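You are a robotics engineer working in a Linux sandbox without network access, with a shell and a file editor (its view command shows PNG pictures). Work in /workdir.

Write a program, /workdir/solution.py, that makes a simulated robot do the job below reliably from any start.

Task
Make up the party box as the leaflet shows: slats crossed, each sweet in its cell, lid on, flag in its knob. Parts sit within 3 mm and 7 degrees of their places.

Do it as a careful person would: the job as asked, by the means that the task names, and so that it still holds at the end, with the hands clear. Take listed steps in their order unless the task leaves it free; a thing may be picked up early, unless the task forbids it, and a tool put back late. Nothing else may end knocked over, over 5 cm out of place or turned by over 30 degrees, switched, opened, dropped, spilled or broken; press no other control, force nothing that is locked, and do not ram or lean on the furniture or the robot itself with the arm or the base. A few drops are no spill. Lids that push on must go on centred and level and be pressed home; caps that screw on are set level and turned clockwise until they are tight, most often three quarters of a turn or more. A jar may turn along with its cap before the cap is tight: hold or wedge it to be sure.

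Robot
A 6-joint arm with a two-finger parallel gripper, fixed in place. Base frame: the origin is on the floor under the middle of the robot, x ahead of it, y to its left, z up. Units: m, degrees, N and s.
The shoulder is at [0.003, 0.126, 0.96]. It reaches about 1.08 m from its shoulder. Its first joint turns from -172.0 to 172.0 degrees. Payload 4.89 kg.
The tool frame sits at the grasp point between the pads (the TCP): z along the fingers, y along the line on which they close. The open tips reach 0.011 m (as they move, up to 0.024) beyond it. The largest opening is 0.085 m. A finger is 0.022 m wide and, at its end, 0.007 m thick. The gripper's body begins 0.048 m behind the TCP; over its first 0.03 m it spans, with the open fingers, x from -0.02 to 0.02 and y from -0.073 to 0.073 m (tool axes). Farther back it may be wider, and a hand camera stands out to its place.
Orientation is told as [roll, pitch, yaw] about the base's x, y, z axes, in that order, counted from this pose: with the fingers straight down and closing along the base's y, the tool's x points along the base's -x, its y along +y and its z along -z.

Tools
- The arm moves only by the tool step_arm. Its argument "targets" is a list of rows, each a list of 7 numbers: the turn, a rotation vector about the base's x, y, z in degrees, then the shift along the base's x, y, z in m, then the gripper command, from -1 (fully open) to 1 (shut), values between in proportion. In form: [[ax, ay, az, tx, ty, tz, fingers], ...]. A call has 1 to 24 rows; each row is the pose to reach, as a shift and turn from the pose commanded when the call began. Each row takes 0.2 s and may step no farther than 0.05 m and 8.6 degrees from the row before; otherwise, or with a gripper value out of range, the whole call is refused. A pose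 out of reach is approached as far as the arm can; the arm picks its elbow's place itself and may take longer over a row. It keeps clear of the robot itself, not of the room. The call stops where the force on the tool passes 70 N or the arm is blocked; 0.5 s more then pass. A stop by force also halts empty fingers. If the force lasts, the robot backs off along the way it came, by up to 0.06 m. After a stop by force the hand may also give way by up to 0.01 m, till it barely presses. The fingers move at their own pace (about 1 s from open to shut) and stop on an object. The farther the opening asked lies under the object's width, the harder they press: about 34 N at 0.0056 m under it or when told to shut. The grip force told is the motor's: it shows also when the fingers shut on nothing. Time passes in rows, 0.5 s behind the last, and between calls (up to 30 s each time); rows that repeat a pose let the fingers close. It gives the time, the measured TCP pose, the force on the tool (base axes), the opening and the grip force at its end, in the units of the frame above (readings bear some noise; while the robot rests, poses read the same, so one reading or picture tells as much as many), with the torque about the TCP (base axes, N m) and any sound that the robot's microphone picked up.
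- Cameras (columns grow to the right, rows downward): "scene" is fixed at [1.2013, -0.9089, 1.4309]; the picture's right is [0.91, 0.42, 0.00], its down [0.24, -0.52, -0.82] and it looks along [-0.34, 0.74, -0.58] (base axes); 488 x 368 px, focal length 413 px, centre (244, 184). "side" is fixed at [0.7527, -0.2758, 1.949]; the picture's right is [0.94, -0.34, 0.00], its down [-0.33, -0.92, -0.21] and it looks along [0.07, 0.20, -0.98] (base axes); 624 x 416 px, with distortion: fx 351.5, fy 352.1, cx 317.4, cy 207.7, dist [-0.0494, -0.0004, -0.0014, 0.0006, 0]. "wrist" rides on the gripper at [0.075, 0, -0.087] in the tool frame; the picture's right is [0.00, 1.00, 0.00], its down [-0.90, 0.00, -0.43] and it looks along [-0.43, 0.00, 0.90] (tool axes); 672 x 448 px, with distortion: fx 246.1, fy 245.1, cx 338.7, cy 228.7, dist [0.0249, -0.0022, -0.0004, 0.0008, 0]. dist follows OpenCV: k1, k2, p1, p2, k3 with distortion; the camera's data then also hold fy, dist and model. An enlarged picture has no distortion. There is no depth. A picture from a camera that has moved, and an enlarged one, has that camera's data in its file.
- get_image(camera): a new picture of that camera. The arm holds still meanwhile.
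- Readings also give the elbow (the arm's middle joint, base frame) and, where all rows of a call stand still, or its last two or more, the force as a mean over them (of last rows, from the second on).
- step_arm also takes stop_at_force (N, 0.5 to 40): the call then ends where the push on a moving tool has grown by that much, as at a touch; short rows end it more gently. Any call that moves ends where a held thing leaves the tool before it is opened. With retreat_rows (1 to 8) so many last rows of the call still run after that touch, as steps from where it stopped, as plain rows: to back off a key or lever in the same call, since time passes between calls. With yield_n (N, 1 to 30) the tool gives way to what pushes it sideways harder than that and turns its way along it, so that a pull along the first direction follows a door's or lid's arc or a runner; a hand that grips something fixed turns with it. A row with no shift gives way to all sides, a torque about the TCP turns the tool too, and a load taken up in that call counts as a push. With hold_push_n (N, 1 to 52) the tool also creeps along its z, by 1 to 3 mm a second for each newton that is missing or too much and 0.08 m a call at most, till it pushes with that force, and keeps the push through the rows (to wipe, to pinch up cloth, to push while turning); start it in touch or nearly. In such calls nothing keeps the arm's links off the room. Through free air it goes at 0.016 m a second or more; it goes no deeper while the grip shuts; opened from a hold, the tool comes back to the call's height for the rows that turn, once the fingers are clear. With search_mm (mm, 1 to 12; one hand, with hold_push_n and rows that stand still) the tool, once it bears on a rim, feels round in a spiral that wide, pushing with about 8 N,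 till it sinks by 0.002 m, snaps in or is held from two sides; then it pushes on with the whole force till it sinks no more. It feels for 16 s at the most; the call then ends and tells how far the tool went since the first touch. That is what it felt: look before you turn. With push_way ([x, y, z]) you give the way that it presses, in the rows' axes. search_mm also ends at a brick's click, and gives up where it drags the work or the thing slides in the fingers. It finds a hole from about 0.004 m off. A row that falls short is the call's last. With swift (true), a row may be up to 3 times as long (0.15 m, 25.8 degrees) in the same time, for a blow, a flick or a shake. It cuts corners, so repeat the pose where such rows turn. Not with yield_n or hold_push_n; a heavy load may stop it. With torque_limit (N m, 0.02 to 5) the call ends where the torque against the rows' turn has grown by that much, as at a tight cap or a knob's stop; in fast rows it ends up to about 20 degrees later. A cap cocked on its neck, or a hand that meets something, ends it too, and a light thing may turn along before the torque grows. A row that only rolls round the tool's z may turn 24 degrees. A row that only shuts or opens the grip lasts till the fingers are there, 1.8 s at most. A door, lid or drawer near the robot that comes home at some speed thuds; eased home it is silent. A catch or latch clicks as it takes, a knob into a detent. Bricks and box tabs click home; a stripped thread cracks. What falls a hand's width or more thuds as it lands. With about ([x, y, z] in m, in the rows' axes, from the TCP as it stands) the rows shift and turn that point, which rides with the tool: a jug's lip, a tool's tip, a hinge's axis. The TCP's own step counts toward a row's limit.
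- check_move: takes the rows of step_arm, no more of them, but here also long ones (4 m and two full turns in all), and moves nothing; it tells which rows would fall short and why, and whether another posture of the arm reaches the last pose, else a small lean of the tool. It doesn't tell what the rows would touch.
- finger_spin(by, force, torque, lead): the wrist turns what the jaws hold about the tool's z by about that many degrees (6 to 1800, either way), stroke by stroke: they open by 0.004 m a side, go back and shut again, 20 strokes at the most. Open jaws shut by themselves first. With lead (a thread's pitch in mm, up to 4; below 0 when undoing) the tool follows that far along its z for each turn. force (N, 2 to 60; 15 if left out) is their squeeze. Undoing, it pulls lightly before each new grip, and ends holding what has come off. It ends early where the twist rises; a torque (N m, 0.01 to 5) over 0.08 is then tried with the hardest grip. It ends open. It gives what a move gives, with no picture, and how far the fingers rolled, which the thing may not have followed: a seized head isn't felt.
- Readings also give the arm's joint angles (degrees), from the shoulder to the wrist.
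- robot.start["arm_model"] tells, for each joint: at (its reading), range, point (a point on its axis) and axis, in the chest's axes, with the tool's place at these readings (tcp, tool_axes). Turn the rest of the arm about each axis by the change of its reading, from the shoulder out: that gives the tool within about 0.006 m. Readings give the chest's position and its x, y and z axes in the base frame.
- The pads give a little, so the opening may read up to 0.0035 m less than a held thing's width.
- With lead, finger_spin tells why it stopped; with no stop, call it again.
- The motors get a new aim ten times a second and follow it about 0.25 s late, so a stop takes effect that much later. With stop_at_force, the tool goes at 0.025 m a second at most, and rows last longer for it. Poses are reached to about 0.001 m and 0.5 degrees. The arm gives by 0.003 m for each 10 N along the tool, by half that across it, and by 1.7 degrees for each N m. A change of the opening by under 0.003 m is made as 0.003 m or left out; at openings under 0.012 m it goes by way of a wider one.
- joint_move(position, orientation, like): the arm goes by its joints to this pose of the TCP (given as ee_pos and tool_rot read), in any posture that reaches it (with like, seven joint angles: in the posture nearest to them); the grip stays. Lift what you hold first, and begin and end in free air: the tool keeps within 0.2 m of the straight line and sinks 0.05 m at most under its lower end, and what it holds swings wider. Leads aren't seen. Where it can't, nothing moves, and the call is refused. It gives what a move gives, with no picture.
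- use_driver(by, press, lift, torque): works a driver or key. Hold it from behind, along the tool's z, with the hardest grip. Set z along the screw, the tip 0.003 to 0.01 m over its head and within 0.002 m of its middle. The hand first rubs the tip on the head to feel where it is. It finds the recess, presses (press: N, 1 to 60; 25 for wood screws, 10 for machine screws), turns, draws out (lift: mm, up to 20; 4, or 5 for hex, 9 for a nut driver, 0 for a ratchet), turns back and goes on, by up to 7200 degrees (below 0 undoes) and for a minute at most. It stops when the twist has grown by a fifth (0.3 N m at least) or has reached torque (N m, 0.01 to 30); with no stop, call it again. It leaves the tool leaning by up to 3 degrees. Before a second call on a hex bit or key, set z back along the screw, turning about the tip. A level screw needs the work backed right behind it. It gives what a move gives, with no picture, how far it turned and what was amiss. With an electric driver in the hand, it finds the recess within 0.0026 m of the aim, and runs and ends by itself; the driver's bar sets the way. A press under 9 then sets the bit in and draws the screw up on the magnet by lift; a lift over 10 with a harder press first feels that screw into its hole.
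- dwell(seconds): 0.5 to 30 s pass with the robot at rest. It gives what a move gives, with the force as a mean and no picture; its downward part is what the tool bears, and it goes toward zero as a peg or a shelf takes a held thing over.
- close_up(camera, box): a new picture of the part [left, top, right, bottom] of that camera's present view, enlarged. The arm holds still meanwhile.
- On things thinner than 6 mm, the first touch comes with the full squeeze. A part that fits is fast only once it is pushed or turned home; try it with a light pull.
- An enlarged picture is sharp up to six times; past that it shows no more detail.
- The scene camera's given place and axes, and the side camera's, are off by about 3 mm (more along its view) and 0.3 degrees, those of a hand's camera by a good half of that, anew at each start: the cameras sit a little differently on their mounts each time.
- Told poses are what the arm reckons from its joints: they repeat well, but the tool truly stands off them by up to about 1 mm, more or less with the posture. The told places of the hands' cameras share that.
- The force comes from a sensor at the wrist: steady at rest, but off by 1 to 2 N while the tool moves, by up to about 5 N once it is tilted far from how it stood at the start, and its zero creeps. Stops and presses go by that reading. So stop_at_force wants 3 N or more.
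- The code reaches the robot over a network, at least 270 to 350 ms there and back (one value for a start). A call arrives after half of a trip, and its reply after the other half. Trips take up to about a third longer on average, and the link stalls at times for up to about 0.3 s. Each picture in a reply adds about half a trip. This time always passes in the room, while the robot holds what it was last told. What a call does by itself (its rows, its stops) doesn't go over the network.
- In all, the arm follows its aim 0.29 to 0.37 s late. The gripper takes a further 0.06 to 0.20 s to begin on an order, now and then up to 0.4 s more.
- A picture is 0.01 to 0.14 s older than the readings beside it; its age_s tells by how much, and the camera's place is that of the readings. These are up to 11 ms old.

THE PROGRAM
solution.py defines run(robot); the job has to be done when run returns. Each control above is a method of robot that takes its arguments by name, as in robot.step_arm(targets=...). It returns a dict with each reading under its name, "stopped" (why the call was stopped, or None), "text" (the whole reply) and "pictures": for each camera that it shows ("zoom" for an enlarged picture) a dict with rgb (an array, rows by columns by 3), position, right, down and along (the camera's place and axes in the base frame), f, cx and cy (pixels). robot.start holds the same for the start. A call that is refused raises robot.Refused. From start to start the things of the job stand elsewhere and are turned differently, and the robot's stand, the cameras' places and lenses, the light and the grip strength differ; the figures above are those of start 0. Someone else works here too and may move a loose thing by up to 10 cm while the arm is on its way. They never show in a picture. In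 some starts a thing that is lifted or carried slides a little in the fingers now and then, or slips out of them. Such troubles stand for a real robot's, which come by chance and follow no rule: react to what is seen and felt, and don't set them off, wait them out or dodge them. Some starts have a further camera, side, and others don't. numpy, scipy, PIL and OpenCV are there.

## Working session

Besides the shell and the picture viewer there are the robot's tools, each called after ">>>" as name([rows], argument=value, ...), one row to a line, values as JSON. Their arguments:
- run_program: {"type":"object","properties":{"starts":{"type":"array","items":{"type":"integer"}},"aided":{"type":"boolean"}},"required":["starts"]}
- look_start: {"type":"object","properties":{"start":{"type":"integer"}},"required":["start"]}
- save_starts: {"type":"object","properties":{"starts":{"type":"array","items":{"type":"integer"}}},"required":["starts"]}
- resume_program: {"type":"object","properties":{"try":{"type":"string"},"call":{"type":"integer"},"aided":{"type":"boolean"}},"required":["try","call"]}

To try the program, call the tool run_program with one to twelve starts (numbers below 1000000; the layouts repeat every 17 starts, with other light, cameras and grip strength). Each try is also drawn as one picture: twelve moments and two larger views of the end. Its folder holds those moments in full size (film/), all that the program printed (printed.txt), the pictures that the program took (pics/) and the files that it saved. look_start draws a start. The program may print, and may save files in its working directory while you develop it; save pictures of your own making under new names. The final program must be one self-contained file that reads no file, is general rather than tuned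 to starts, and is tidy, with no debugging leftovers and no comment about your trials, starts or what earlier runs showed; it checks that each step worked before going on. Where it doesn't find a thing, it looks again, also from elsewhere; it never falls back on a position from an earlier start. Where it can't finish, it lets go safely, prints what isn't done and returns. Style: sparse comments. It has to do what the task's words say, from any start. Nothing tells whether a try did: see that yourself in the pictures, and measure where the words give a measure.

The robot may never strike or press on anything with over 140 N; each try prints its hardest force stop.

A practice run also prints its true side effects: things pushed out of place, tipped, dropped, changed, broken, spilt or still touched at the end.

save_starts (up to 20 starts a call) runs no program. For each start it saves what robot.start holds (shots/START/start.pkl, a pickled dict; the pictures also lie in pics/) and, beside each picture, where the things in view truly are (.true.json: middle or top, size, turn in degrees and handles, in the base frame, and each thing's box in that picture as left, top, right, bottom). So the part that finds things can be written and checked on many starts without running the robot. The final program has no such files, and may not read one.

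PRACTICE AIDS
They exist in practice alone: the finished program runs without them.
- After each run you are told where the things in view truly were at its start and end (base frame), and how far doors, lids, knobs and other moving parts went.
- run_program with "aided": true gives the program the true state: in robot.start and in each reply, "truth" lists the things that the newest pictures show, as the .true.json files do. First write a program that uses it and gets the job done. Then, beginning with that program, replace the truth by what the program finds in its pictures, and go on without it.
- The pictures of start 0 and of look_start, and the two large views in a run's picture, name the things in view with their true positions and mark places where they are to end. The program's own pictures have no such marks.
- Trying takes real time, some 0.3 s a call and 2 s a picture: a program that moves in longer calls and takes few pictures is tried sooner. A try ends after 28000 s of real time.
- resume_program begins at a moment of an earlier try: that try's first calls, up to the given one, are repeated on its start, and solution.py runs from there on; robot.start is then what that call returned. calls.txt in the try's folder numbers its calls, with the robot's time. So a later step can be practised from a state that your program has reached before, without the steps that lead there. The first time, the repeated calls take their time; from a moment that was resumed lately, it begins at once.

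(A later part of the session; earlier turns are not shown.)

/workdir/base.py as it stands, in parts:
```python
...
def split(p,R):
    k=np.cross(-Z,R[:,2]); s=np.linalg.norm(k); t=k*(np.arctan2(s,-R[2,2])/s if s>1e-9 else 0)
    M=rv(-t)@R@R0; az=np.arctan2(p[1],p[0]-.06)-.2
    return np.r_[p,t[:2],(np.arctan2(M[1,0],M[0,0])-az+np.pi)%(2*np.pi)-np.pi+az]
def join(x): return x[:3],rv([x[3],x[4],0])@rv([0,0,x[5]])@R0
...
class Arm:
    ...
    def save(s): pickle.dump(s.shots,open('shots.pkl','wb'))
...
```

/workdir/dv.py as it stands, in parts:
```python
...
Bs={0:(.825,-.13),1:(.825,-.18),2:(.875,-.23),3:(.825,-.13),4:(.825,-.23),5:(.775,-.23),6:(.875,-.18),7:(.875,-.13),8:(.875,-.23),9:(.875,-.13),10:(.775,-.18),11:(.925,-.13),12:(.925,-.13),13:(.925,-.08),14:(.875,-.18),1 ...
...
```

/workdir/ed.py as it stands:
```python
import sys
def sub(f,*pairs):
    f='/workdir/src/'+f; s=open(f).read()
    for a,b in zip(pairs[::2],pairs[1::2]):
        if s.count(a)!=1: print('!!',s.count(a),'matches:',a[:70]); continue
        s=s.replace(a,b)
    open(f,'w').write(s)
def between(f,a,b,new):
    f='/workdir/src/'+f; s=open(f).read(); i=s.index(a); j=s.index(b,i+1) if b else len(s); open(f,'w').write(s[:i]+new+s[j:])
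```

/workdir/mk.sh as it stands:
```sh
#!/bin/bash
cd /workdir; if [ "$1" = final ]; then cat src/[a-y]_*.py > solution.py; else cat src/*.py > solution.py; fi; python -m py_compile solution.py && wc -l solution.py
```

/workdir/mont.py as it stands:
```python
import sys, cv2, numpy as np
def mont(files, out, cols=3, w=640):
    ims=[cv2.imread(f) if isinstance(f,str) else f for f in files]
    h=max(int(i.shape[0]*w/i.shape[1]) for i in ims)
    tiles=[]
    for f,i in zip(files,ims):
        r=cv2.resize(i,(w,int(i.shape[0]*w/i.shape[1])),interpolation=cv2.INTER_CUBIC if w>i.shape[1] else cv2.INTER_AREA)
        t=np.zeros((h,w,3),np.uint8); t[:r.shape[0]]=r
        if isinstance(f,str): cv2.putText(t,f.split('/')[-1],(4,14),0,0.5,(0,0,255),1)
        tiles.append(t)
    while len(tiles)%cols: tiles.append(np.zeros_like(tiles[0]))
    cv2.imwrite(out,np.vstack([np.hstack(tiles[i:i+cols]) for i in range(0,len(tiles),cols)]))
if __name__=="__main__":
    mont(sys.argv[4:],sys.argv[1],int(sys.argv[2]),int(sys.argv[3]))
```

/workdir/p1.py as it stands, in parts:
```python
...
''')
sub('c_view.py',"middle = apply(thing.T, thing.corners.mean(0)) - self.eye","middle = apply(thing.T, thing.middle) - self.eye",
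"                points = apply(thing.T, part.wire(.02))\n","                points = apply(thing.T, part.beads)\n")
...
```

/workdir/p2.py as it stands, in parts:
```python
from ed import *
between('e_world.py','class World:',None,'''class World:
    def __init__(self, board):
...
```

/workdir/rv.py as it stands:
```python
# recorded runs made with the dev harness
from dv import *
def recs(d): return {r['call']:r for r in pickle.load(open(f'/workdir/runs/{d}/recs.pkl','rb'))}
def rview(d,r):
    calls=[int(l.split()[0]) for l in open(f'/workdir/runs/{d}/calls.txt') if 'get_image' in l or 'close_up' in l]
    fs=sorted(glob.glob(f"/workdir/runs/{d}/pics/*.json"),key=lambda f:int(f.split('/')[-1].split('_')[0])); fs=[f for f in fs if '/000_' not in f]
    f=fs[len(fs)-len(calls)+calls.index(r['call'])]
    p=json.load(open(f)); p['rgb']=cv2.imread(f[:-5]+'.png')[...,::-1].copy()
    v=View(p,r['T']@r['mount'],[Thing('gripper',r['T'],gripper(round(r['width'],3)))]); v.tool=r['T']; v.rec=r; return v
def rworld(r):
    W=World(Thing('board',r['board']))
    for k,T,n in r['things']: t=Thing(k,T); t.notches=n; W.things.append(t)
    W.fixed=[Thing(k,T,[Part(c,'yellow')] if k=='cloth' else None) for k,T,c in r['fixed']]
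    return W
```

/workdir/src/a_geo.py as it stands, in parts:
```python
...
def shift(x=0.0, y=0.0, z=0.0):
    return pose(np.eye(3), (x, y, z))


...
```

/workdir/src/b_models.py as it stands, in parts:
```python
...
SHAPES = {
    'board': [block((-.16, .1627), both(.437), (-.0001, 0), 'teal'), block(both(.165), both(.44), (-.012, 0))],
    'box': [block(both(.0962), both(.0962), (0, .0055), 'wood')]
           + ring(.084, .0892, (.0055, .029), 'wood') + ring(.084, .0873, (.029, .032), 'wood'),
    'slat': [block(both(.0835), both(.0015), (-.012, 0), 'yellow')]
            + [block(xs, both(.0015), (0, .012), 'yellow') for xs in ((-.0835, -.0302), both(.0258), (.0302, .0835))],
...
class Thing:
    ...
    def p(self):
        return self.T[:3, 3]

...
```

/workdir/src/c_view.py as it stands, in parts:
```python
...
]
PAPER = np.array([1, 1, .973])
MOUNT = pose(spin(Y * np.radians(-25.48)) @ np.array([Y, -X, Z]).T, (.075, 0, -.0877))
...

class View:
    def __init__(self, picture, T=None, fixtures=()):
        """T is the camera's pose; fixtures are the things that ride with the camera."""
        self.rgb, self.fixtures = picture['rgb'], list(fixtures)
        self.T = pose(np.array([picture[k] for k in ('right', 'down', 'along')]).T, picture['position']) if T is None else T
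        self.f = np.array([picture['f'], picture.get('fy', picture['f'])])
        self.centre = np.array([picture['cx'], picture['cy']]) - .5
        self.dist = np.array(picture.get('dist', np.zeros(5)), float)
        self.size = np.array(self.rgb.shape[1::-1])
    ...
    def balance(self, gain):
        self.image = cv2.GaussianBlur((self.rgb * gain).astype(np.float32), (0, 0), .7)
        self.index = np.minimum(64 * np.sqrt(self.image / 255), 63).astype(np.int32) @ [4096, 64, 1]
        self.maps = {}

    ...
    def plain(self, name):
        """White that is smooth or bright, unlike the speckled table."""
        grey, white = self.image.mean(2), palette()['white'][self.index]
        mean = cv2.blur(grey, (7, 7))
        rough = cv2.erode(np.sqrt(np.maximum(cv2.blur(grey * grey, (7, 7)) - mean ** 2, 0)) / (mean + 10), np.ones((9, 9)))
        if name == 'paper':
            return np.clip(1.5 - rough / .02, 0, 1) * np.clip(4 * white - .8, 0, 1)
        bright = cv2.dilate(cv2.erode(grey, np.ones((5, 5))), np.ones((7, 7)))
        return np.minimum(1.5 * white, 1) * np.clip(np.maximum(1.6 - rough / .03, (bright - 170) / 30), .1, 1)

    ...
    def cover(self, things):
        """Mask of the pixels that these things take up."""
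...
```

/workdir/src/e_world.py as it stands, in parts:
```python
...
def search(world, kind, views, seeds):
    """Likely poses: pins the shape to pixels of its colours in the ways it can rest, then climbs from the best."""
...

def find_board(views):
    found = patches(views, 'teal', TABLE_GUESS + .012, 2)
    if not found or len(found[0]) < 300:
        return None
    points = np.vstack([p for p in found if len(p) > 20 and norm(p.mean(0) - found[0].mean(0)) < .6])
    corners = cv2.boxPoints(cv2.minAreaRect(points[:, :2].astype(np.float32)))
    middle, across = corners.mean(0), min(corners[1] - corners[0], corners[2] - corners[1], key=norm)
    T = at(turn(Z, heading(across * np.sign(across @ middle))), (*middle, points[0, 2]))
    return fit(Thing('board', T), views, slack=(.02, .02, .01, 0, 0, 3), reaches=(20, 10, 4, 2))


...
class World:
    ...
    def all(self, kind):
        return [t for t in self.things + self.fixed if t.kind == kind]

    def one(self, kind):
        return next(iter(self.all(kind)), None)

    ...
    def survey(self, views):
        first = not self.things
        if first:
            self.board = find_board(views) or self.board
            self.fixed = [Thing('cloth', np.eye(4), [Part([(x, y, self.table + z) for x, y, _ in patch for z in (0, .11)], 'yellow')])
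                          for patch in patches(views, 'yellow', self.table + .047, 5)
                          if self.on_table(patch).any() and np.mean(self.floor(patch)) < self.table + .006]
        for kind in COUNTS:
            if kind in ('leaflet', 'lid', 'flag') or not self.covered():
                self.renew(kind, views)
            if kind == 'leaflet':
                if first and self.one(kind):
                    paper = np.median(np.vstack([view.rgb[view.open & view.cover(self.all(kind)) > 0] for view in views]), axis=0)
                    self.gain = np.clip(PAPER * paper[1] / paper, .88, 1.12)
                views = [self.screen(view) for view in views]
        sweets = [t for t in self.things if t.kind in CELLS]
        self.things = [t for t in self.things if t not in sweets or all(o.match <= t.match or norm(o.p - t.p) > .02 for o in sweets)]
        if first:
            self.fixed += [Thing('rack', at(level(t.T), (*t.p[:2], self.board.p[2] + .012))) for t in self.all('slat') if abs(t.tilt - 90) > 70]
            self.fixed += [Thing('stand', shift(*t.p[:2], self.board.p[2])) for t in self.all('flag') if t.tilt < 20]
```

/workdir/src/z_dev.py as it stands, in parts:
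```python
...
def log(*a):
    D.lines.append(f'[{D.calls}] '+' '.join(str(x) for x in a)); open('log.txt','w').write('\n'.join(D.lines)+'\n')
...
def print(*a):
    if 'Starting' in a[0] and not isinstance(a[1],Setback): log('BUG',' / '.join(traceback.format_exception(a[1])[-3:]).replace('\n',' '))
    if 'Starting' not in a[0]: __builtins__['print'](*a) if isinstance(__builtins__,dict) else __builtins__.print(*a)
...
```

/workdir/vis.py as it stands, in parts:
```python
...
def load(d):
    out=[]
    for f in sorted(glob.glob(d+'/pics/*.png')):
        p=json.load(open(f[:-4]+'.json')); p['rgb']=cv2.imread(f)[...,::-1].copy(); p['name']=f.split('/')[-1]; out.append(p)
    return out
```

>>> save_starts(starts=[107,108,109,110,111,112,113,114,115,116,117,118,119,120,121,122,123,124,125,126])

```text
shots/107: start.pkl, pics/000_scene.true.json, pics/000_wrist.true.json, pics/000_side.true.json
shots/108: start.pkl, pics/000_scene.true.json, pics/000_wrist.true.json, pics/000_side.true.json
shots/109: start.pkl, pics/000_scene.true.json, pics/000_wrist.true.json, pics/000_side.true.json
shots/110: start.pkl, pics/000_scene.true.json, pics/000_wrist.true.json, pics/000_side.true.json
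shots/111: start.pkl, pics/000_scene.true.json, pics/000_wrist.true.json, pics/000_side.true.json
shots/112: start.pkl, pics/000_scene.true.json, pics/000_wrist.true.json, pics/000_side.true.json
shots/113: start.pkl, pics/000_scene.true.json, pics/000_wrist.true.json, pics/000_side.true.json
shots/114: start.pkl, pics/000_scene.true.json, pics/000_wrist.true.json, pics/000_side.true.json
shots/115: start.pkl, pics/000_scene.true.json, pics/000_wrist.true.json, pics/000_side.true.json
shots/116: start.pkl, pics/000_scene.true.json, pics/000_wrist.true.json, pics/000_side.true.json
shots/117: start.pkl, pics/000_scene.true.json, pics/000_wrist.true.json, pics/000_side.true.json
shots/118: start.pkl, pics/000_scene.true.json, pics/000_wrist.true.json, pics/000_side.true.json
shots/119: start.pkl, pics/000_scene.true.json, pics/000_wrist.true.json, pics/000_side.true.json
shots/120: start.pkl, pics/000_scene.true.json, pics/000_wrist.true.json, pics/000_side.true.json
shots/121: start.pkl, pics/000_scene.true.json, pics/000_wrist.true.json, pics/000_side.true.json
shots/122: start.pkl, pics/000_scene.true.json, pics/000_wrist.true.json, pics/000_side.true.json
shots/123: start.pkl, pics/000_scene.true.json, pics/000_wrist.true.json, pics/000_side.true.json
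shots/124: start.pkl, pics/000_scene.true.json, pics/000_wrist.true.json, pics/000_side.true.json
shots/125: start.pkl, pics/000_scene.true.json, pics/000_wrist.true.json, pics/000_side.true.json
shots/126: start.pkl, pics/000_scene.true.json, pics/000_wrist.true.json, pics/000_side.true.json
```

>>> save_starts(starts=[127,128,129,130,131,132,133,134,135,136,137,138,139,140,141,142,143,144,145,146])

```text
shots/127: start.pkl, pics/000_scene.true.json, pics/000_wrist.true.json, pics/000_side.true.json
shots/128: start.pkl, pics/000_scene.true.json, pics/000_wrist.true.json, pics/000_side.true.json
shots/129: start.pkl, pics/000_scene.true.json, pics/000_wrist.true.json, pics/000_side.true.json
shots/130: start.pkl, pics/000_scene.true.json, pics/000_wrist.true.json, pics/000_side.true.json
shots/131: start.pkl, pics/000_scene.true.json, pics/000_wrist.true.json, pics/000_side.true.json
shots/132: start.pkl, pics/000_scene.true.json, pics/000_wrist.true.json, pics/000_side.true.json
shots/133: start.pkl, pics/000_scene.true.json, pics/000_wrist.true.json, pics/000_side.true.json
shots/134: start.pkl, pics/000_scene.true.json, pics/000_wrist.true.json, pics/000_side.true.json
shots/135: start.pkl, pics/000_scene.true.json, pics/000_wrist.true.json, pics/000_side.true.json
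shots/136: start.pkl, pics/000_scene.true.json, pics/000_wrist.true.json, pics/000_side.true.json
shots/137: start.pkl, pics/000_scene.true.json, pics/000_wrist.true.json, pics/000_side.true.json
shots/138: start.pkl, pics/000_scene.true.json, pics/000_wrist.true.json, pics/000_side.true.json
shots/139: start.pkl, pics/000_scene.true.json, pics/000_wrist.true.json, pics/000_side.true.json
shots/140: start.pkl, pics/000_scene.true.json, pics/000_wrist.true.json, pics/000_side.true.json
shots/141: start.pkl, pics/000_scene.true.json, pics/000_wrist.true.json, pics/000_side.true.json
shots/142: start.pkl, pics/000_scene.true.json, pics/000_wrist.true.json, pics/000_side.true.json
shots/143: start.pkl, pics/000_scene.true.json, pics/000_wrist.true.json, pics/000_side.true.json
shots/144: start.pkl, pics/000_scene.true.json, pics/000_wrist.true.json, pics/000_side.true.json
shots/145: start.pkl, pics/000_scene.true.json, pics/000_wrist.true.json, pics/000_side.true.json
shots/146: start.pkl, pics/000_scene.true.json, pics/000_wrist.true.json, pics/000_side.true.json
```

>>> save_starts(starts=[147,148,149,150,151,152,153,154,155,156,157,158,159,160,161,162,163,164,165,166])

```text
shots/147: start.pkl, pics/000_scene.true.json, pics/000_wrist.true.json, pics/000_side.true.json
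shots/148: start.pkl, pics/000_scene.true.json, pics/000_wrist.true.json, pics/000_side.true.json
shots/149: start.pkl, pics/000_scene.true.json, pics/000_wrist.true.json, pics/000_side.true.json
shots/150: start.pkl, pics/000_scene.true.json, pics/000_wrist.true.json, pics/000_side.true.json
shots/151: start.pkl, pics/000_scene.true.json, pics/000_wrist.true.json, pics/000_side.true.json
shots/152: start.pkl, pics/000_scene.true.json, pics/000_wrist.true.json, pics/000_side.true.json
shots/153: start.pkl, pics/000_scene.true.json, pics/000_wrist.true.json, pics/000_side.true.json
shots/154: start.pkl, pics/000_scene.true.json, pics/000_wrist.true.json, pics/000_side.true.json
shots/155: start.pkl, pics/000_scene.true.json, pics/000_wrist.true.json, pics/000_side.true.json
shots/156: start.pkl, pics/000_scene.true.json, pics/000_wrist.true.json, pics/000_side.true.json
shots/157: start.pkl, pics/000_scene.true.json, pics/000_wrist.true.json, pics/000_side.true.json
shots/158: start.pkl, pics/000_scene.true.json, pics/000_wrist.true.json, pics/000_side.true.json
shots/159: start.pkl, pics/000_scene.true.json, pics/000_wrist.true.json, pics/000_side.true.json
shots/160: start.pkl, pics/000_scene.true.json, pics/000_wrist.true.json, pics/000_side.true.json
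shots/161: start.pkl, pics/000_scene.true.json, pics/000_wrist.true.json, pics/000_side.true.json
shots/162: start.pkl, pics/000_scene.true.json, pics/000_wrist.true.json, pics/000_side.true.json
shots/163: start.pkl, pics/000_scene.true.json, pics/000_wrist.true.json, pics/000_side.true.json
shots/164: start.pkl, pics/000_scene.true.json, pics/000_wrist.true.json, pics/000_side.true.json
shots/165: start.pkl, pics/000_scene.true.json, pics/000_wrist.true.json, pics/000_side.true.json
shots/166: start.pkl, pics/000_scene.true.json, pics/000_wrist.true.json, pics/000_side.true.json
```

```bash
cd /workdir; cat > t51.py <<'EOF'
from rv import *
def grey(rgb):
    g=rgb.mean(2).astype(np.float32); mean=cv2.blur(g,(7,7)); rough=np.sqrt(np.maximum(cv2.blur(g*g,(7,7))-mean**2,0))/(mean+10)
    rough=cv2.erode(rough,np.ones((9,9)))
    m=(rough>.025)&(mean>60)&(mean<230)
    sm=cv2.blur(rgb.astype(np.float32),(7,7))[m]
    return np.median(np.log(sm/sm[:,1:2]),0)[[0,2]],m.mean(),np.median(mean[m]),np.median(rough[m])
rows=[]
for n in list(range(17))+list(range(67,167)):
    s=pickle.load(open(f'shots/{n}/start.pkl','rb')); r=[n]
    for cam in ('wrist','scene'):
        rgb=s['pictures'][cam]['rgb']; c,share,b,ro=grey(rgb); r+=[*c,share,b,ro]
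    rgb=s['pictures']['wrist']['rgb']; p=rgb[425:445,300:380].astype(np.float32); r+=[p.mean(),(p-cv2.blur(p,(5,5))).std(),(rgb.min(2)>250).mean()]
    rows.append(r)
A=np.array(rows); np.save('v/cast.npy',A)
names='n wr wb wshare wbright wrough sr sb sshare sbright srough black grain sat'.split()
for k in range(1,len(names)):
    o=np.argsort(A[:,k]); print(names[k],'med %.3f'%np.median(A[:,k]),'low',[(int(A[i,0]),round(float(A[i,k]),3)) for i in o[:4]],'high',[(int(A[i,0]),round(float(A[i,k]),3)) for i in o[-4:]])
EOF
python t51.py
```

```text
wr med 0.023 low [(73, -0.201), (161, -0.116), (110, -0.042), (77, -0.033)] high [(122, 0.069), (88, 0.084), (67, 0.092), (124, 0.099)]
wb med -0.042 low [(67, -0.134), (96, -0.095), (150, -0.09), (102, -0.088)] high [(77, 0.004), (129, 0.008), (161, 0.024), (73, 0.091)]
wshare med 0.455 low [(120, 0.327), (3, 0.349), (74, 0.353), (69, 0.365)] high [(5, 0.506), (73, 0.513), (111, 0.53), (161, 0.538)]
wbright med 131.619 low [(130, 102.544), (155, 103.401), (96, 103.769), (97, 109.837)] high [(89, 153.17), (147, 155.993), (5, 156.374), (78, 156.476)]
wrough med 0.053 low [(69, 0.041), (85, 0.042), (119, 0.042), (91, 0.043)] high [(136, 0.083), (3, 0.084), (156, 0.085), (10, 0.09)]
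sr med 0.024 low [(101, -0.062), (126, -0.042), (120, -0.039), (151, -0.037)] high [(95, 0.067), (80, 0.075), (161, 0.085), (143, 0.152)]
sb med -0.048 low [(143, -0.106), (78, -0.093), (72, -0.092), (161, -0.082)] high [(70, -0.006), (126, -0.002), (120, 0.0), (101, 0.02)]
sshare med 0.671 low [(70, 0.578), (109, 0.596), (114, 0.601), (10, 0.602)] high [(123, 0.727), (7, 0.728), (68, 0.728), (137, 0.728)]
sbright med 131.476 low [(136, 107.884), (109, 108.361), (12, 112.755), (131, 113.218)] high [(163, 156.361), (119, 156.782), (76, 157.136), (71, 158.0)]
srough med 0.090 low [(89, 0.069), (130, 0.072), (129, 0.072), (84, 0.072)] high [(3, 0.134), (99, 0.136), (10, 0.136), (131, 0.154)]
black med 13.873 low [(108, 4.244), (155, 4.499), (96, 5.045), (6, 6.367)] high [(1, 22.878), (11, 23.569), (162, 24.728), (69, 25.963)]
grain med 1.294 low [(98, 0.616), (126, 0.635), (13, 0.638), (149, 0.651)] high [(161, 2.35), (3, 2.351), (106, 2.356), (156, 2.44)]
sat med 0.000 low [(3, 0.0), (7, 0.0), (6, 0.0), (4, 0.0)] high [(160, 0.04), (5, 0.046), (107, 0.05), (74, 0.062)]
```

```bash
cd /workdir; python mont.py v/a.png 3 448 shots/{73,161,124,130,96,74,108,69}/pics/000_wrist.png shots/143/pics/000_scene.png
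```

```text
(no output)
```

View /workdir/v/a.png

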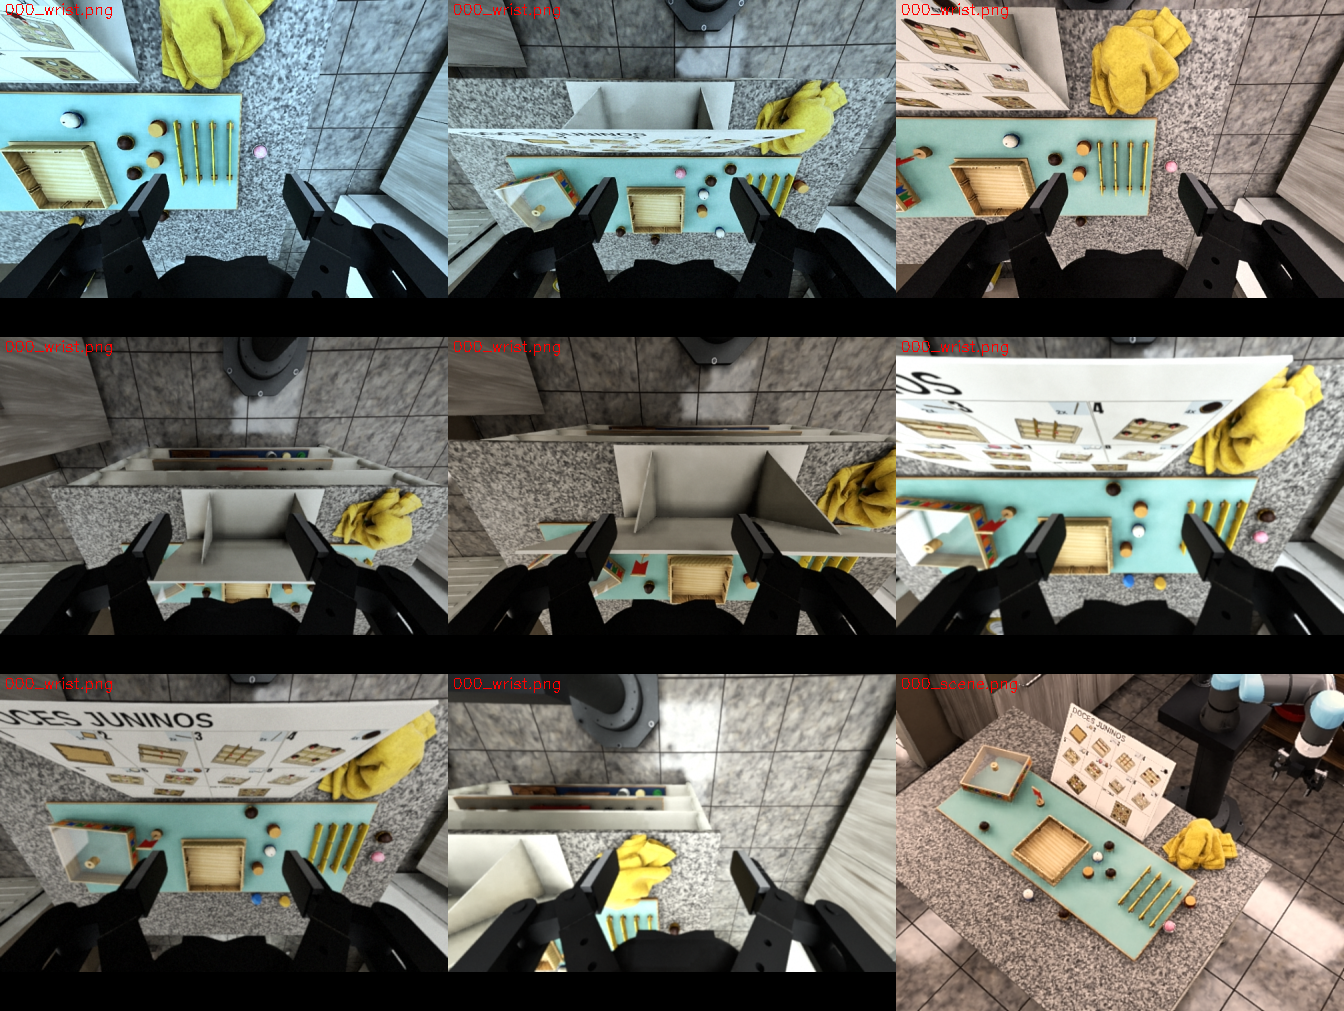

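```bash
cd /workdir; cp -r src src_060; python - <<'EOF'
from ed import *
sub('c_view.py',"PAPER = np.array([1, 1, .973])","GRANITE = np.array([1.024, 1, .956])",
"""        self.image = cv2.GaussianBlur((self.rgb * gain).astype(np.float32), (0, 0), .7)
""","""        \"\"\"Scales the colour channels; one that is overexposed counts as the brightest.\"\"\"
        image = (self.rgb * gain).astype(np.float32)
        self.image = cv2.GaussianBlur(np.where(self.rgb > 250, image.max(2, keepdims=True), image), (0, 0), .7)
""",
"""        mean = cv2.blur(grey, (7, 7))
        rough = cv2.erode(np.sqrt(np.maximum(cv2.blur(grey * grey, (7, 7)) - mean ** 2, 0)) / (mean + 10), np.ones((9, 9)))
""","""        rough = roughness(grey)
""",
"class View:","""def roughness(grey):
    mean = cv2.blur(grey, (7, 7))
    return cv2.erode(np.sqrt(np.maximum(cv2.blur(grey * grey, (7, 7)) - mean ** 2, 0)) / (mean + 10), np.ones((9, 9)))


def neutralise(views):
    \"\"\"Takes the colour cast out of the views, going by the speckled table; returns the gains.\"\"\"
    samples = []
    for view in views:
        smooth = cv2.blur(view.rgb.astype(np.float32), (7, 7))
        samples.append(smooth[(roughness(view.image.mean(2)) > .025) & (smooth.min(2) > 60) & (smooth.max(2) < 220)])
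    samples = np.vstack([GRANITE, *samples])
    gain = GRANITE / np.median(samples / samples[:, 1:2], axis=0)
    for view in views:
        view.balance(gain)
    return gain


class View:""")
sub('e_world.py',"""def find_board(views):
""","""def find_board(views):
    neutralise(views)
""","""        first = not self.things
""","""        first, self.gain = not self.things, neutralise(views)
""","""                if first and self.one(kind):
                    paper = np.median(np.vstack([view.rgb[view.open & view.cover(self.all(kind)) > 0] for view in views]), axis=0)
                    self.gain = np.clip(PAPER * paper[1] / paper, .88, 1.12)
""","")
EOF
cat > t52.py <<'EOF'
from rv import *
d='060_start67'; R=recs(d); V=[rview(d,R[c]) for c in sorted(R)]
W=World(find_board(V)); W.survey(V); print(W.gain,' | '.join(f'{t.kind[:4]} {t.match:.2f}' for t in W.things))
bad=[]; P=[]
for n in list(range(17))+list(range(67,167)):
    s=pickle.load(open(f'shots/{n}/start.pkl','rb')); v=View(s['pictures']['scene']); b=find_board([v])
    e=norm(b.p[:2]-Bs[n%17]) if b else 9
    bad.append((round(e,3),n,b and round(b.match,2)))
    bx,by=Bs[n%17]; L=Thing('leaflet',shift(bx-.315,by,.74),[SHAPES['leaflet'][0]])
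    m=v.cover([L])>0; c=np.median(v.image[m],0); P.append(np.log(c/c[1]))
print(sorted(bad)[:3],sorted(bad)[-5:]); P=np.array(P); print(P.mean(0),P.std(0),P.min(0),P.max(0))
EOF
python t52.py
```

```text
[0.9427 1.     1.0815] leaf 0.56 | box 0.00 | lid 0.66 | flag 0.65 | slat 0.81 | slat 0.81 | slat 0.80 | slat 0.79 | choc 0.66 | choc 0.64 | choc 0.58 | choc 0.52 | coco 0.79 | coco 0.75 | stra 0.72 | fudg 0.62 | fudg 0.62
[(np.float64(0.03), 87, np.float64(0.67)), (np.float64(0.03), 114, np.float64(0.62)), (np.float64(0.031), 100, np.float64(0.64))] [(np.float64(0.047), 93, np.float64(0.63)), (np.float64(0.048), 16, np.float64(0.72)), (np.float64(0.048), 120, np.float64(0.69)), (np.float64(0.049), 112, np.float64(0.7)), (np.float64(0.05), 154, np.float64(0.71))]
[ 0.0072  0.     -0.0312] [0.0059 0.     0.0094] [-0.0034  0.     -0.0515] [0.0205 0.     0.0024]
```

```bash
cd /workdir; grep -n "sight slat" runs/059_start67/log.txt | cut -c1-130 | head -12; echo; cat runs/0[45]*/log.txt | grep "sight slat" | awk '{print}' | python -c "
import sys,re,numpy as np
R=[]
for l in sys.stdin:
    m=re.search(r't(\d+)/(\d+) m([\d.]+) d \[(.*?)\] (-?[\d.]+)',l)
    if m: R.append((int(m[1]),int(m[2]),float(m[3]),float(m[5])))
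R=np.array(R); print(len(R)); big=abs(R[:,3])>4; print(R[big].tolist()); print(np.percentile(R[~big,2],[0,1,5,25,50]))
"
```

```text
15:[90]  sight slat e0.6,1.3,-0.1 y0.3 t0/0 m0.89 d [-0.3 -0.   0.2] 0.6 box e0.5,1.2,0.2 y0.1 t0/0 m0.86
23:[118]  sight slat e0.3,1.0,-0.4 y0.5 t0/0 m0.89 d [-0.2 -0.   0.7] 0.3 box e0.3,1.0,0.3 y0.2 t0/0 m0.86
46:[207]  sight slat e5.3,1.4,0.5 y0.7 t169/180 m0.89 d [-5.  -0.1 -0.2] -10.7 box e0.6,1.3,0.7 y0.1 t0/0 m0.86
48:[213]  sight slat e3.7,1.2,-2.0 y0.1 t179/171 m0.89 d [0.2 0.  1.3] 1.4 box m0.86
57:[250]  sight slat e5.7,1.1,0.1 y0.5 t169/180 m0.89 d [-5.  -0.1  0. ] -10.7 box e1.0,1.4,0.2 y0.1 t0/0 m0.86
59:[256]  sight slat e4.7,1.8,-1.9 y0.0 t179/170 m0.89 d [ 0.2 -0.   1.1] 1.4 box m0.86
68:[293]  sight slat e0.6,1.3,0.8 y0.4 t180/179 m0.89 d [-0.4 -0.1  0.1] 0.3 box e0.1,1.1,0.2 y0.1 t0/0 m0.86
75:[316]  sight slat e0.7,1.2,0.2 y0.3 t180/180 m0.91 d [-0.2 -0.1 -0.7] 0.5 box e0.4,1.3,0.0 y0.1 t0/0 m0.86

176
[[169.0, 180.0, 0.9, -10.9], [169.0, 180.0, 0.89, -10.7], [169.0, 180.0, 0.89, -10.7], [169.0, 180.0, 0.89, -10.7]]
[0.44   0.49   0.561  0.7075 0.86  ]
```

```bash
cd /workdir; grep -l "sight slat.*t169/180" runs/0[45]*/log.txt; ./mk.sh
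```

```text
runs/059_start63/log.txt
runs/059_start67/log.txt
1914 solution.py
```

>>> run_program(starts=[67,73,161,124,130,74], aided=true)

```text
start 67: the program ran to its end; ended at 1153 s after 463 calls; force stops 0; side effects: none; picture: runs/066_start67/film.png
truly, at the start (base frame, m): divider slat middle [0.81, 0.065, 0.764], turned -180.0 degrees; divider slat middle [0.81, 0.105, 0.764], turned -180.0 degrees; divider slat middle [0.81, 0.145, 0.764], turned -180.0 degrees; divider slat middle [0.81, 0.185, 0.764], turned -180.0 degrees; chocolate sweet middle [1.018, -0.097, 0.757], turned 152.0 degrees; chocolate sweet middle [0.728, 0.237, 0.757], turned 89.0 degrees; chocolate sweet middle [0.723, -0.128, 0.769], turned -41.0 degrees; chocolate sweet middle [0.956, -0.506, 0.769], turned 48.0 degrees; coconut sweet middle [1.032, -0.171, 0.757], turned 129.0 degrees; coconut sweet middle [0.813, -0.07, 0.769], turned -26.0 degrees; peanut fudge middle [0.742, 0.027, 0.768], turned -12.0 degrees; peanut fudge middle [0.787, 0.245, 0.756], turned -89.0 degrees; strawberry sweet middle [0.819, -0.007, 0.769], turned -57.0 degrees; window lid middle [0.757, -0.584, 0.785], turned -123.0 degrees; little flag middle [0.76, -0.392, 0.794], turned 90.0 degrees; sweets leaflet middle [0.56, -0.23, 0.873], turned 90.0 degrees
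truly, at the end (base frame, m): divider slat middle [0.848, -0.228, 0.77], turned -90.0 degrees; divider slat middle [0.904, -0.228, 0.77], turned -90.0 degrees; divider slat middle [0.876, -0.256, 0.77], turned 180.0 degrees; divider slat middle [0.876, -0.199, 0.77], turned 180.0 degrees; chocolate sweet middle [0.932, -0.285, 0.775], turned 144.0 degrees; chocolate sweet middle [0.82, -0.283, 0.775], turned 103.0 degrees; chocolate sweet middle [0.82, -0.171, 0.775], turned -33.0 degrees; chocolate sweet middle [0.932, -0.173, 0.775], turned 74.0 degrees; coconut sweet middle [0.82, -0.228, 0.775], turned 133.0 degrees; coconut sweet middle [0.932, -0.228, 0.775], turned -79.0 degrees; peanut fudge middle [0.876, -0.285, 0.774], turned 11.0 degrees; peanut fudge middle [0.877, -0.172, 0.774], turned -82.0 degrees; strawberry sweet middle [0.875, -0.228, 0.775], turned -73.0 degrees; window lid middle [0.876, -0.228, 0.791], turned -90.0 degrees; little flag middle [0.876, -0.229, 0.849], turned 90.0 degrees; sweets leaflet middle [0.559, -0.229, 0.873], turned 90.0 degrees
The party box is made up.

start 73: the program ran to its end; ended at 1204 s after 474 calls; force stops 0; side effects: none; picture: runs/066_start73/film.png
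truly, at the start (base frame, m): divider slat middle [0.71, 0.065, 0.764], turned 180.0 degrees; divider slat middle [0.71, 0.105, 0.764], turned 180.0 degrees; divider slat middle [0.71, 0.145, 0.764], turned 180.0 degrees; divider slat middle [0.71, 0.185, 0.764], turned 180.0 degrees; chocolate sweet middle [0.918, -0.014, 0.757], turned -20.0 degrees; chocolate sweet middle [0.761, -0.055, 0.769], turned -63.0 degrees; chocolate sweet middle [0.678, -0.055, 0.769], turned 1.0 degrees; chocolate sweet middle [0.944, -0.27, 0.756], turned -58.0 degrees; coconut sweet middle [0.936, -0.152, 0.756], turned -147.0 degrees; coconut sweet middle [0.625, -0.154, 0.769], turned 163.0 degrees; peanut fudge middle [0.72, 0.006, 0.768], turned 2.0 degrees; peanut fudge middle [0.642, 0.026, 0.768], turned -92.0 degrees; strawberry sweet middle [0.705, 0.259, 0.757], turned -140.0 degrees; window lid middle [0.738, -0.585, 0.785], turned 2.0 degrees; little flag middle [0.66, -0.393, 0.794], turned 90.0 degrees; yellow t-shirt middle [0.462, 0.146, 0.772], its own corners (two of the hem, then the upper outer ends) [[0.541, 0.15, 0.741], [0.469, 0.142, 0.741], [0.413, 0.244, 0.741], [0.517, 0.069, 0.741]], the middle of its top edge [0.378, 0.169, 0.745], 20% lying open
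truly, at the end (base frame, m): divider slat middle [0.749, -0.231, 0.77], turned -90.0 degrees; divider slat middle [0.806, -0.231, 0.77], turned 90.0 degrees; divider slat middle [0.778, -0.259, 0.77], turned 180.0 degrees; divider slat middle [0.778, -0.202, 0.77], turned 180.0 degrees; chocolate sweet middle [0.834, -0.288, 0.775], turned -12.0 degrees; chocolate sweet middle [0.722, -0.175, 0.775], turned -87.0 degrees; chocolate sweet middle [0.834, -0.175, 0.775], turned -34.0 degrees; chocolate sweet middle [0.722, -0.288, 0.775], turned -74.0 degrees; coconut sweet middle [0.722, -0.231, 0.775], turned -18.0 degrees; coconut sweet middle [0.832, -0.231, 0.775], turned 140.0 degrees; peanut fudge middle [0.777, -0.287, 0.774], turned 60.0 degrees; peanut fudge middle [0.778, -0.175, 0.774], turned -101.0 degrees; strawberry sweet middle [0.778, -0.232, 0.775], turned -166.0 degrees; window lid middle [0.778, -0.232, 0.791], turned 0.0 degrees; little flag middle [0.778, -0.231, 0.849], turned 90.0 degrees; sweets box middle [0.778, -0.231, 0.768], turned 90.0 degrees
The party box is made up.

start 161: the program ran to its end; ended at 1337 s after 520 calls; force stops 0; side effects: none; picture: runs/066_start161/film.png
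truly, at the start (base frame, m): divider slat middle [0.81, 0.065, 0.764], turned 180.0 degrees; divider slat middle [0.81, 0.105, 0.764], turned 180.0 degrees; divider slat middle [0.81, 0.145, 0.764], turned 180.0 degrees; divider slat middle [0.81, 0.185, 0.764], turned 180.0 degrees; chocolate sweet middle [1.037, -0.245, 0.757], turned 20.0 degrees; chocolate sweet middle [0.705, -0.001, 0.769], turned 88.0 degrees; chocolate sweet middle [0.748, -0.056, 0.769], turned 176.0 degrees; chocolate sweet middle [0.975, -0.368, 0.769], turned -17.0 degrees; coconut sweet middle [0.978, -0.001, 0.769], turned 67.0 degrees; coconut sweet middle [0.8, -0.075, 0.769], turned 90.0 degrees; peanut fudge middle [0.87, -0.075, 0.768], turned 90.0 degrees; peanut fudge middle [0.773, 0.231, 0.756], turned -22.0 degrees; strawberry sweet middle [0.718, -0.151, 0.769], turned -29.0 degrees; window lid middle [0.826, -0.584, 0.785], turned -166.0 degrees; little flag middle [0.76, -0.393, 0.794], turned 90.0 degrees; sweets leaflet middle [0.56, -0.23, 0.873], turned 90.0 degrees
truly, at the end (base frame, m): divider slat middle [0.905, -0.231, 0.77], turned 89.0 degrees; divider slat middle [0.849, -0.231, 0.77], turned -90.0 degrees; divider slat middle [0.877, -0.259, 0.77], turned 179.0 degrees; divider slat middle [0.877, -0.202, 0.77], turned 179.0 degrees; chocolate sweet middle [0.822, -0.174, 0.775], turned 12.0 degrees; chocolate sweet middle [0.933, -0.175, 0.775], turned 61.0 degrees; chocolate sweet middle [0.822, -0.287, 0.775], turned -153.0 degrees; chocolate sweet middle [0.933, -0.288, 0.775], turned -60.0 degrees; coconut sweet middle [0.821, -0.231, 0.775], turned 54.0 degrees; coconut sweet middle [0.933, -0.232, 0.775], turned 116.0 degrees; peanut fudge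 middle [0.877, -0.287, 0.774], turned 83.0 degrees; peanut fudge middle [0.878, -0.174, 0.774], turned -12.0 degrees; strawberry sweet middle [0.877, -0.231, 0.775], turned -32.0 degrees; window lid middle [0.877, -0.23, 0.791], turned -91.0 degrees; little flag middle [0.876, -0.231, 0.849], turned 90.0 degrees; sweets leaflet middle [0.559, -0.23, 0.873], turned 90.0 degrees
The party box is made up.

start 124: the program ran to its end; ended at 3154 s after 1136 calls; force stops 1, the hardest at 70 N; side effects: none; picture: runs/066_start124/film.png
truly, at the start (base frame, m): divider slat middle [0.71, 0.065, 0.764], turned 180.0 degrees; divider slat middle [0.71, 0.105, 0.764], turned 180.0 degrees; divider slat middle [0.71, 0.145, 0.764], turned 180.0 degrees; divider slat middle [0.71, 0.185, 0.764], turned 180.0 degrees; chocolate sweet middle [0.918, -0.014, 0.757], turned -20.0 degrees; chocolate sweet middle [0.761, -0.055, 0.769], turned -63.0 degrees; chocolate sweet middle [0.678, -0.055, 0.769], turned 1.0 degrees; chocolate sweet middle [0.944, -0.27, 0.756], turned -58.0 degrees; coconut sweet middle [0.936, -0.152, 0.756], turned -147.0 degrees; coconut sweet middle [0.625, -0.154, 0.769], turned 163.0 degrees; peanut fudge middle [0.72, 0.006, 0.768], turned 2.0 degrees; peanut fudge middle [0.642, 0.026, 0.768], turned -92.0 degrees; strawberry sweet middle [0.705, 0.259, 0.757], turned -140.0 degrees; window lid middle [0.738, -0.585, 0.785], turned 2.0 degrees; little flag middle [0.66, -0.393, 0.794], turned 90.0 degrees; yellow t-shirt middle [0.462, 0.146, 0.772], its own corners (two of the hem, then the upper outer ends) [[0.541, 0.15, 0.741], [0.469, 0.142, 0.741], [0.413, 0.244, 0.741], [0.517, 0.069, 0.741]], the middle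 of its top edge [0.378, 0.169, 0.745], 20% lying open
truly, at the end (base frame, m): divider slat middle [0.804, -0.228, 0.77], turned -90.0 degrees; divider slat middle [0.746, -0.227, 0.77], turned -90.0 degrees; divider slat middle [0.775, -0.255, 0.77], turned 0.0 degrees; divider slat middle [0.775, -0.199, 0.77], turned 180.0 degrees; chocolate sweet middle [0.719, -0.171, 0.775], turned -11.0 degrees; chocolate sweet middle [0.831, -0.172, 0.775], turned -31.0 degrees; chocolate sweet middle [0.831, -0.285, 0.775], turned -19.0 degrees; chocolate sweet middle [0.719, -0.283, 0.775], turned 59.0 degrees; coconut sweet middle [0.72, -0.228, 0.775], turned -124.0 degrees; coconut sweet middle [0.831, -0.228, 0.775], turned 106.0 degrees; peanut fudge middle [0.775, -0.285, 0.774], turned 34.0 degrees; peanut fudge middle [0.775, -0.171, 0.774], turned -80.0 degrees; strawberry sweet middle [0.776, -0.227, 0.775], turned -168.0 degrees; window lid middle [0.774, -0.227, 0.791], turned 0.0 degrees; little flag middle [0.774, -0.226, 0.849], turned 90.0 degrees; sweets box middle [0.775, -0.227, 0.768], turned 90.0 degrees

start 130: the program ran to its end; ended at 1265 s after 480 calls; force stops 0; side effects: none; picture: runs/066_start130/film.png
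truly, at the start (base frame, m): divider slat middle [0.86, 0.165, 0.764], turned -180.0 degrees; divider slat middle [0.86, 0.205, 0.764], turned -180.0 degrees; divider slat middle [0.86, 0.245, 0.764], turned -180.0 degrees; divider slat middle [0.86, 0.285, 0.764], turned -180.0 degrees; chocolate sweet middle [1.049, 0.079, 0.769], turned -154.0 degrees; chocolate sweet middle [0.92, 0.12, 0.769], turned 167.0 degrees; chocolate sweet middle [0.764, 0.028, 0.769], turned 117.0 degrees; chocolate sweet middle [0.959, -0.286, 0.769], turned -136.0 degrees; coconut sweet middle [1.086, -0.081, 0.757], turned 127.0 degrees; coconut sweet middle [0.85, 0.025, 0.769], turned 90.0 degrees; peanut fudge middle [0.92, 0.025, 0.768], turned 90.0 degrees; peanut fudge middle [0.772, -0.049, 0.768], turned 110.0 degrees; strawberry sweet middle [0.787, 0.121, 0.769], turned -163.0 degrees; window lid middle [0.874, -0.489, 0.785], turned 125.0 degrees; little flag middle [0.81, -0.292, 0.794], turned 90.0 degrees; sweets leaflet middle [0.61, -0.13, 0.873], turned 90.0 degrees
truly, at the end (base frame, m): divider slat middle [0.956, -0.129, 0.77], turned -90.0 degrees; divider slat middle [0.899, -0.129, 0.77], turned -90.0 degrees; divider slat middle [0.927, -0.158, 0.77], turned 180.0 degrees; divider slat middle [0.927, -0.1, 0.77], turned -180.0 degrees; chocolate sweet middle [0.983, -0.072, 0.775], turned -145.0 degrees; chocolate sweet middle [0.872, -0.185, 0.775], turned 174.0 degrees; chocolate sweet middle [0.871, -0.073, 0.775], turned 98.0 degrees; chocolate sweet middle [0.984, -0.185, 0.775], turned -88.0 degrees; coconut sweet middle [0.984, -0.128, 0.775], turned 110.0 degrees; coconut sweet middle [0.872, -0.129, 0.775], turned 135.0 degrees; peanut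 fudge middle [0.928, -0.185, 0.774], turned 123.0 degrees; peanut fudge middle [0.928, -0.073, 0.774], turned 168.0 degrees; strawberry sweet middle [0.927, -0.129, 0.775], turned 163.0 degrees; window lid middle [0.929, -0.128, 0.791], turned 90.0 degrees; little flag middle [0.929, -0.13, 0.849], turned 90.0 degrees; sweets leaflet middle [0.611, -0.13, 0.873], turned 90.0 degrees
The party box is made up.

start 74: the program ran to its end; ended at 2094 s after 802 calls; force stops 0; side effects: none; picture: runs/066_start74/film.png
truly, at the start (base frame, m): divider slat middle [0.81, 0.115, 0.764], turned -180.0 degrees; divider slat middle [0.81, 0.155, 0.764], turned -180.0 degrees; divider slat middle [0.81, 0.195, 0.764], turned -180.0 degrees; divider slat middle [0.81, 0.235, 0.764], turned -180.0 degrees; chocolate sweet middle [1.041, 0.067, 0.756], turned 98.0 degrees; chocolate sweet middle [0.775, 0.311, 0.757], turned -11.0 degrees; chocolate sweet middle [0.693, -0.076, 0.769], turned 161.0 degrees; chocolate sweet middle [0.966, -0.414, 0.769], turned -125.0 degrees; coconut sweet middle [1.029, -0.037, 0.757], turned -105.0 degrees; coconut sweet middle [0.814, -0.013, 0.769], turned 14.0 degrees; peanut fudge middle [0.877, -0.045, 0.768], turned -12.0 degrees; peanut fudge middle [0.745, -0.011, 0.768], turned 122.0 degrees; strawberry sweet middle [0.84, 0.316, 0.757], turned -49.0 degrees; window lid middle [0.822, -0.507, 0.785], turned 173.0 degrees; little flag middle [0.76, -0.342, 0.794], turned 90.0 degrees; sweets leaflet middle [0.56, -0.18, 0.873], turned 90.0 degrees
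truly, at the end (base frame, m): divider slat middle [0.848, -0.179, 0.77], turned -90.0 degrees; divider slat middle [0.905, -0.18, 0.77], turned -90.0 degrees; divider slat middle [0.877, -0.15, 0.77], turned 180.0 degrees; divider slat middle [0.876, -0.208, 0.77], turned 179.0 degrees; chocolate sweet middle [0.933, -0.236, 0.775], turned 168.0 degrees; chocolate sweet middle [0.821, -0.124, 0.775], turned 34.0 degrees; chocolate sweet middle [0.933, -0.124, 0.775], turned 148.0 degrees; chocolate sweet middle [0.819, -0.236, 0.775], turned -134.0 degrees; coconut sweet middle [0.821, -0.179, 0.775], turned 93.0 degrees; coconut sweet middle [0.933, -0.18, 0.775], turned 11.0 degrees; peanut fudge middle [0.877, -0.236, 0.774], turned 19.0 degrees; peanut fudge middle [0.877, -0.124, 0.774], turned 118.0 degrees; strawberry sweet middle [0.877, -0.18, 0.775], turned -40.0 degrees; window lid middle [0.878, -0.181, 0.791], turned 180.0 degrees; little flag middle [0.878, -0.179, 0.849], turned 90.0 degrees; sweets leaflet middle [0.556, -0.18, 0.873], turned 90.0 degrees
The party box is made up.
```

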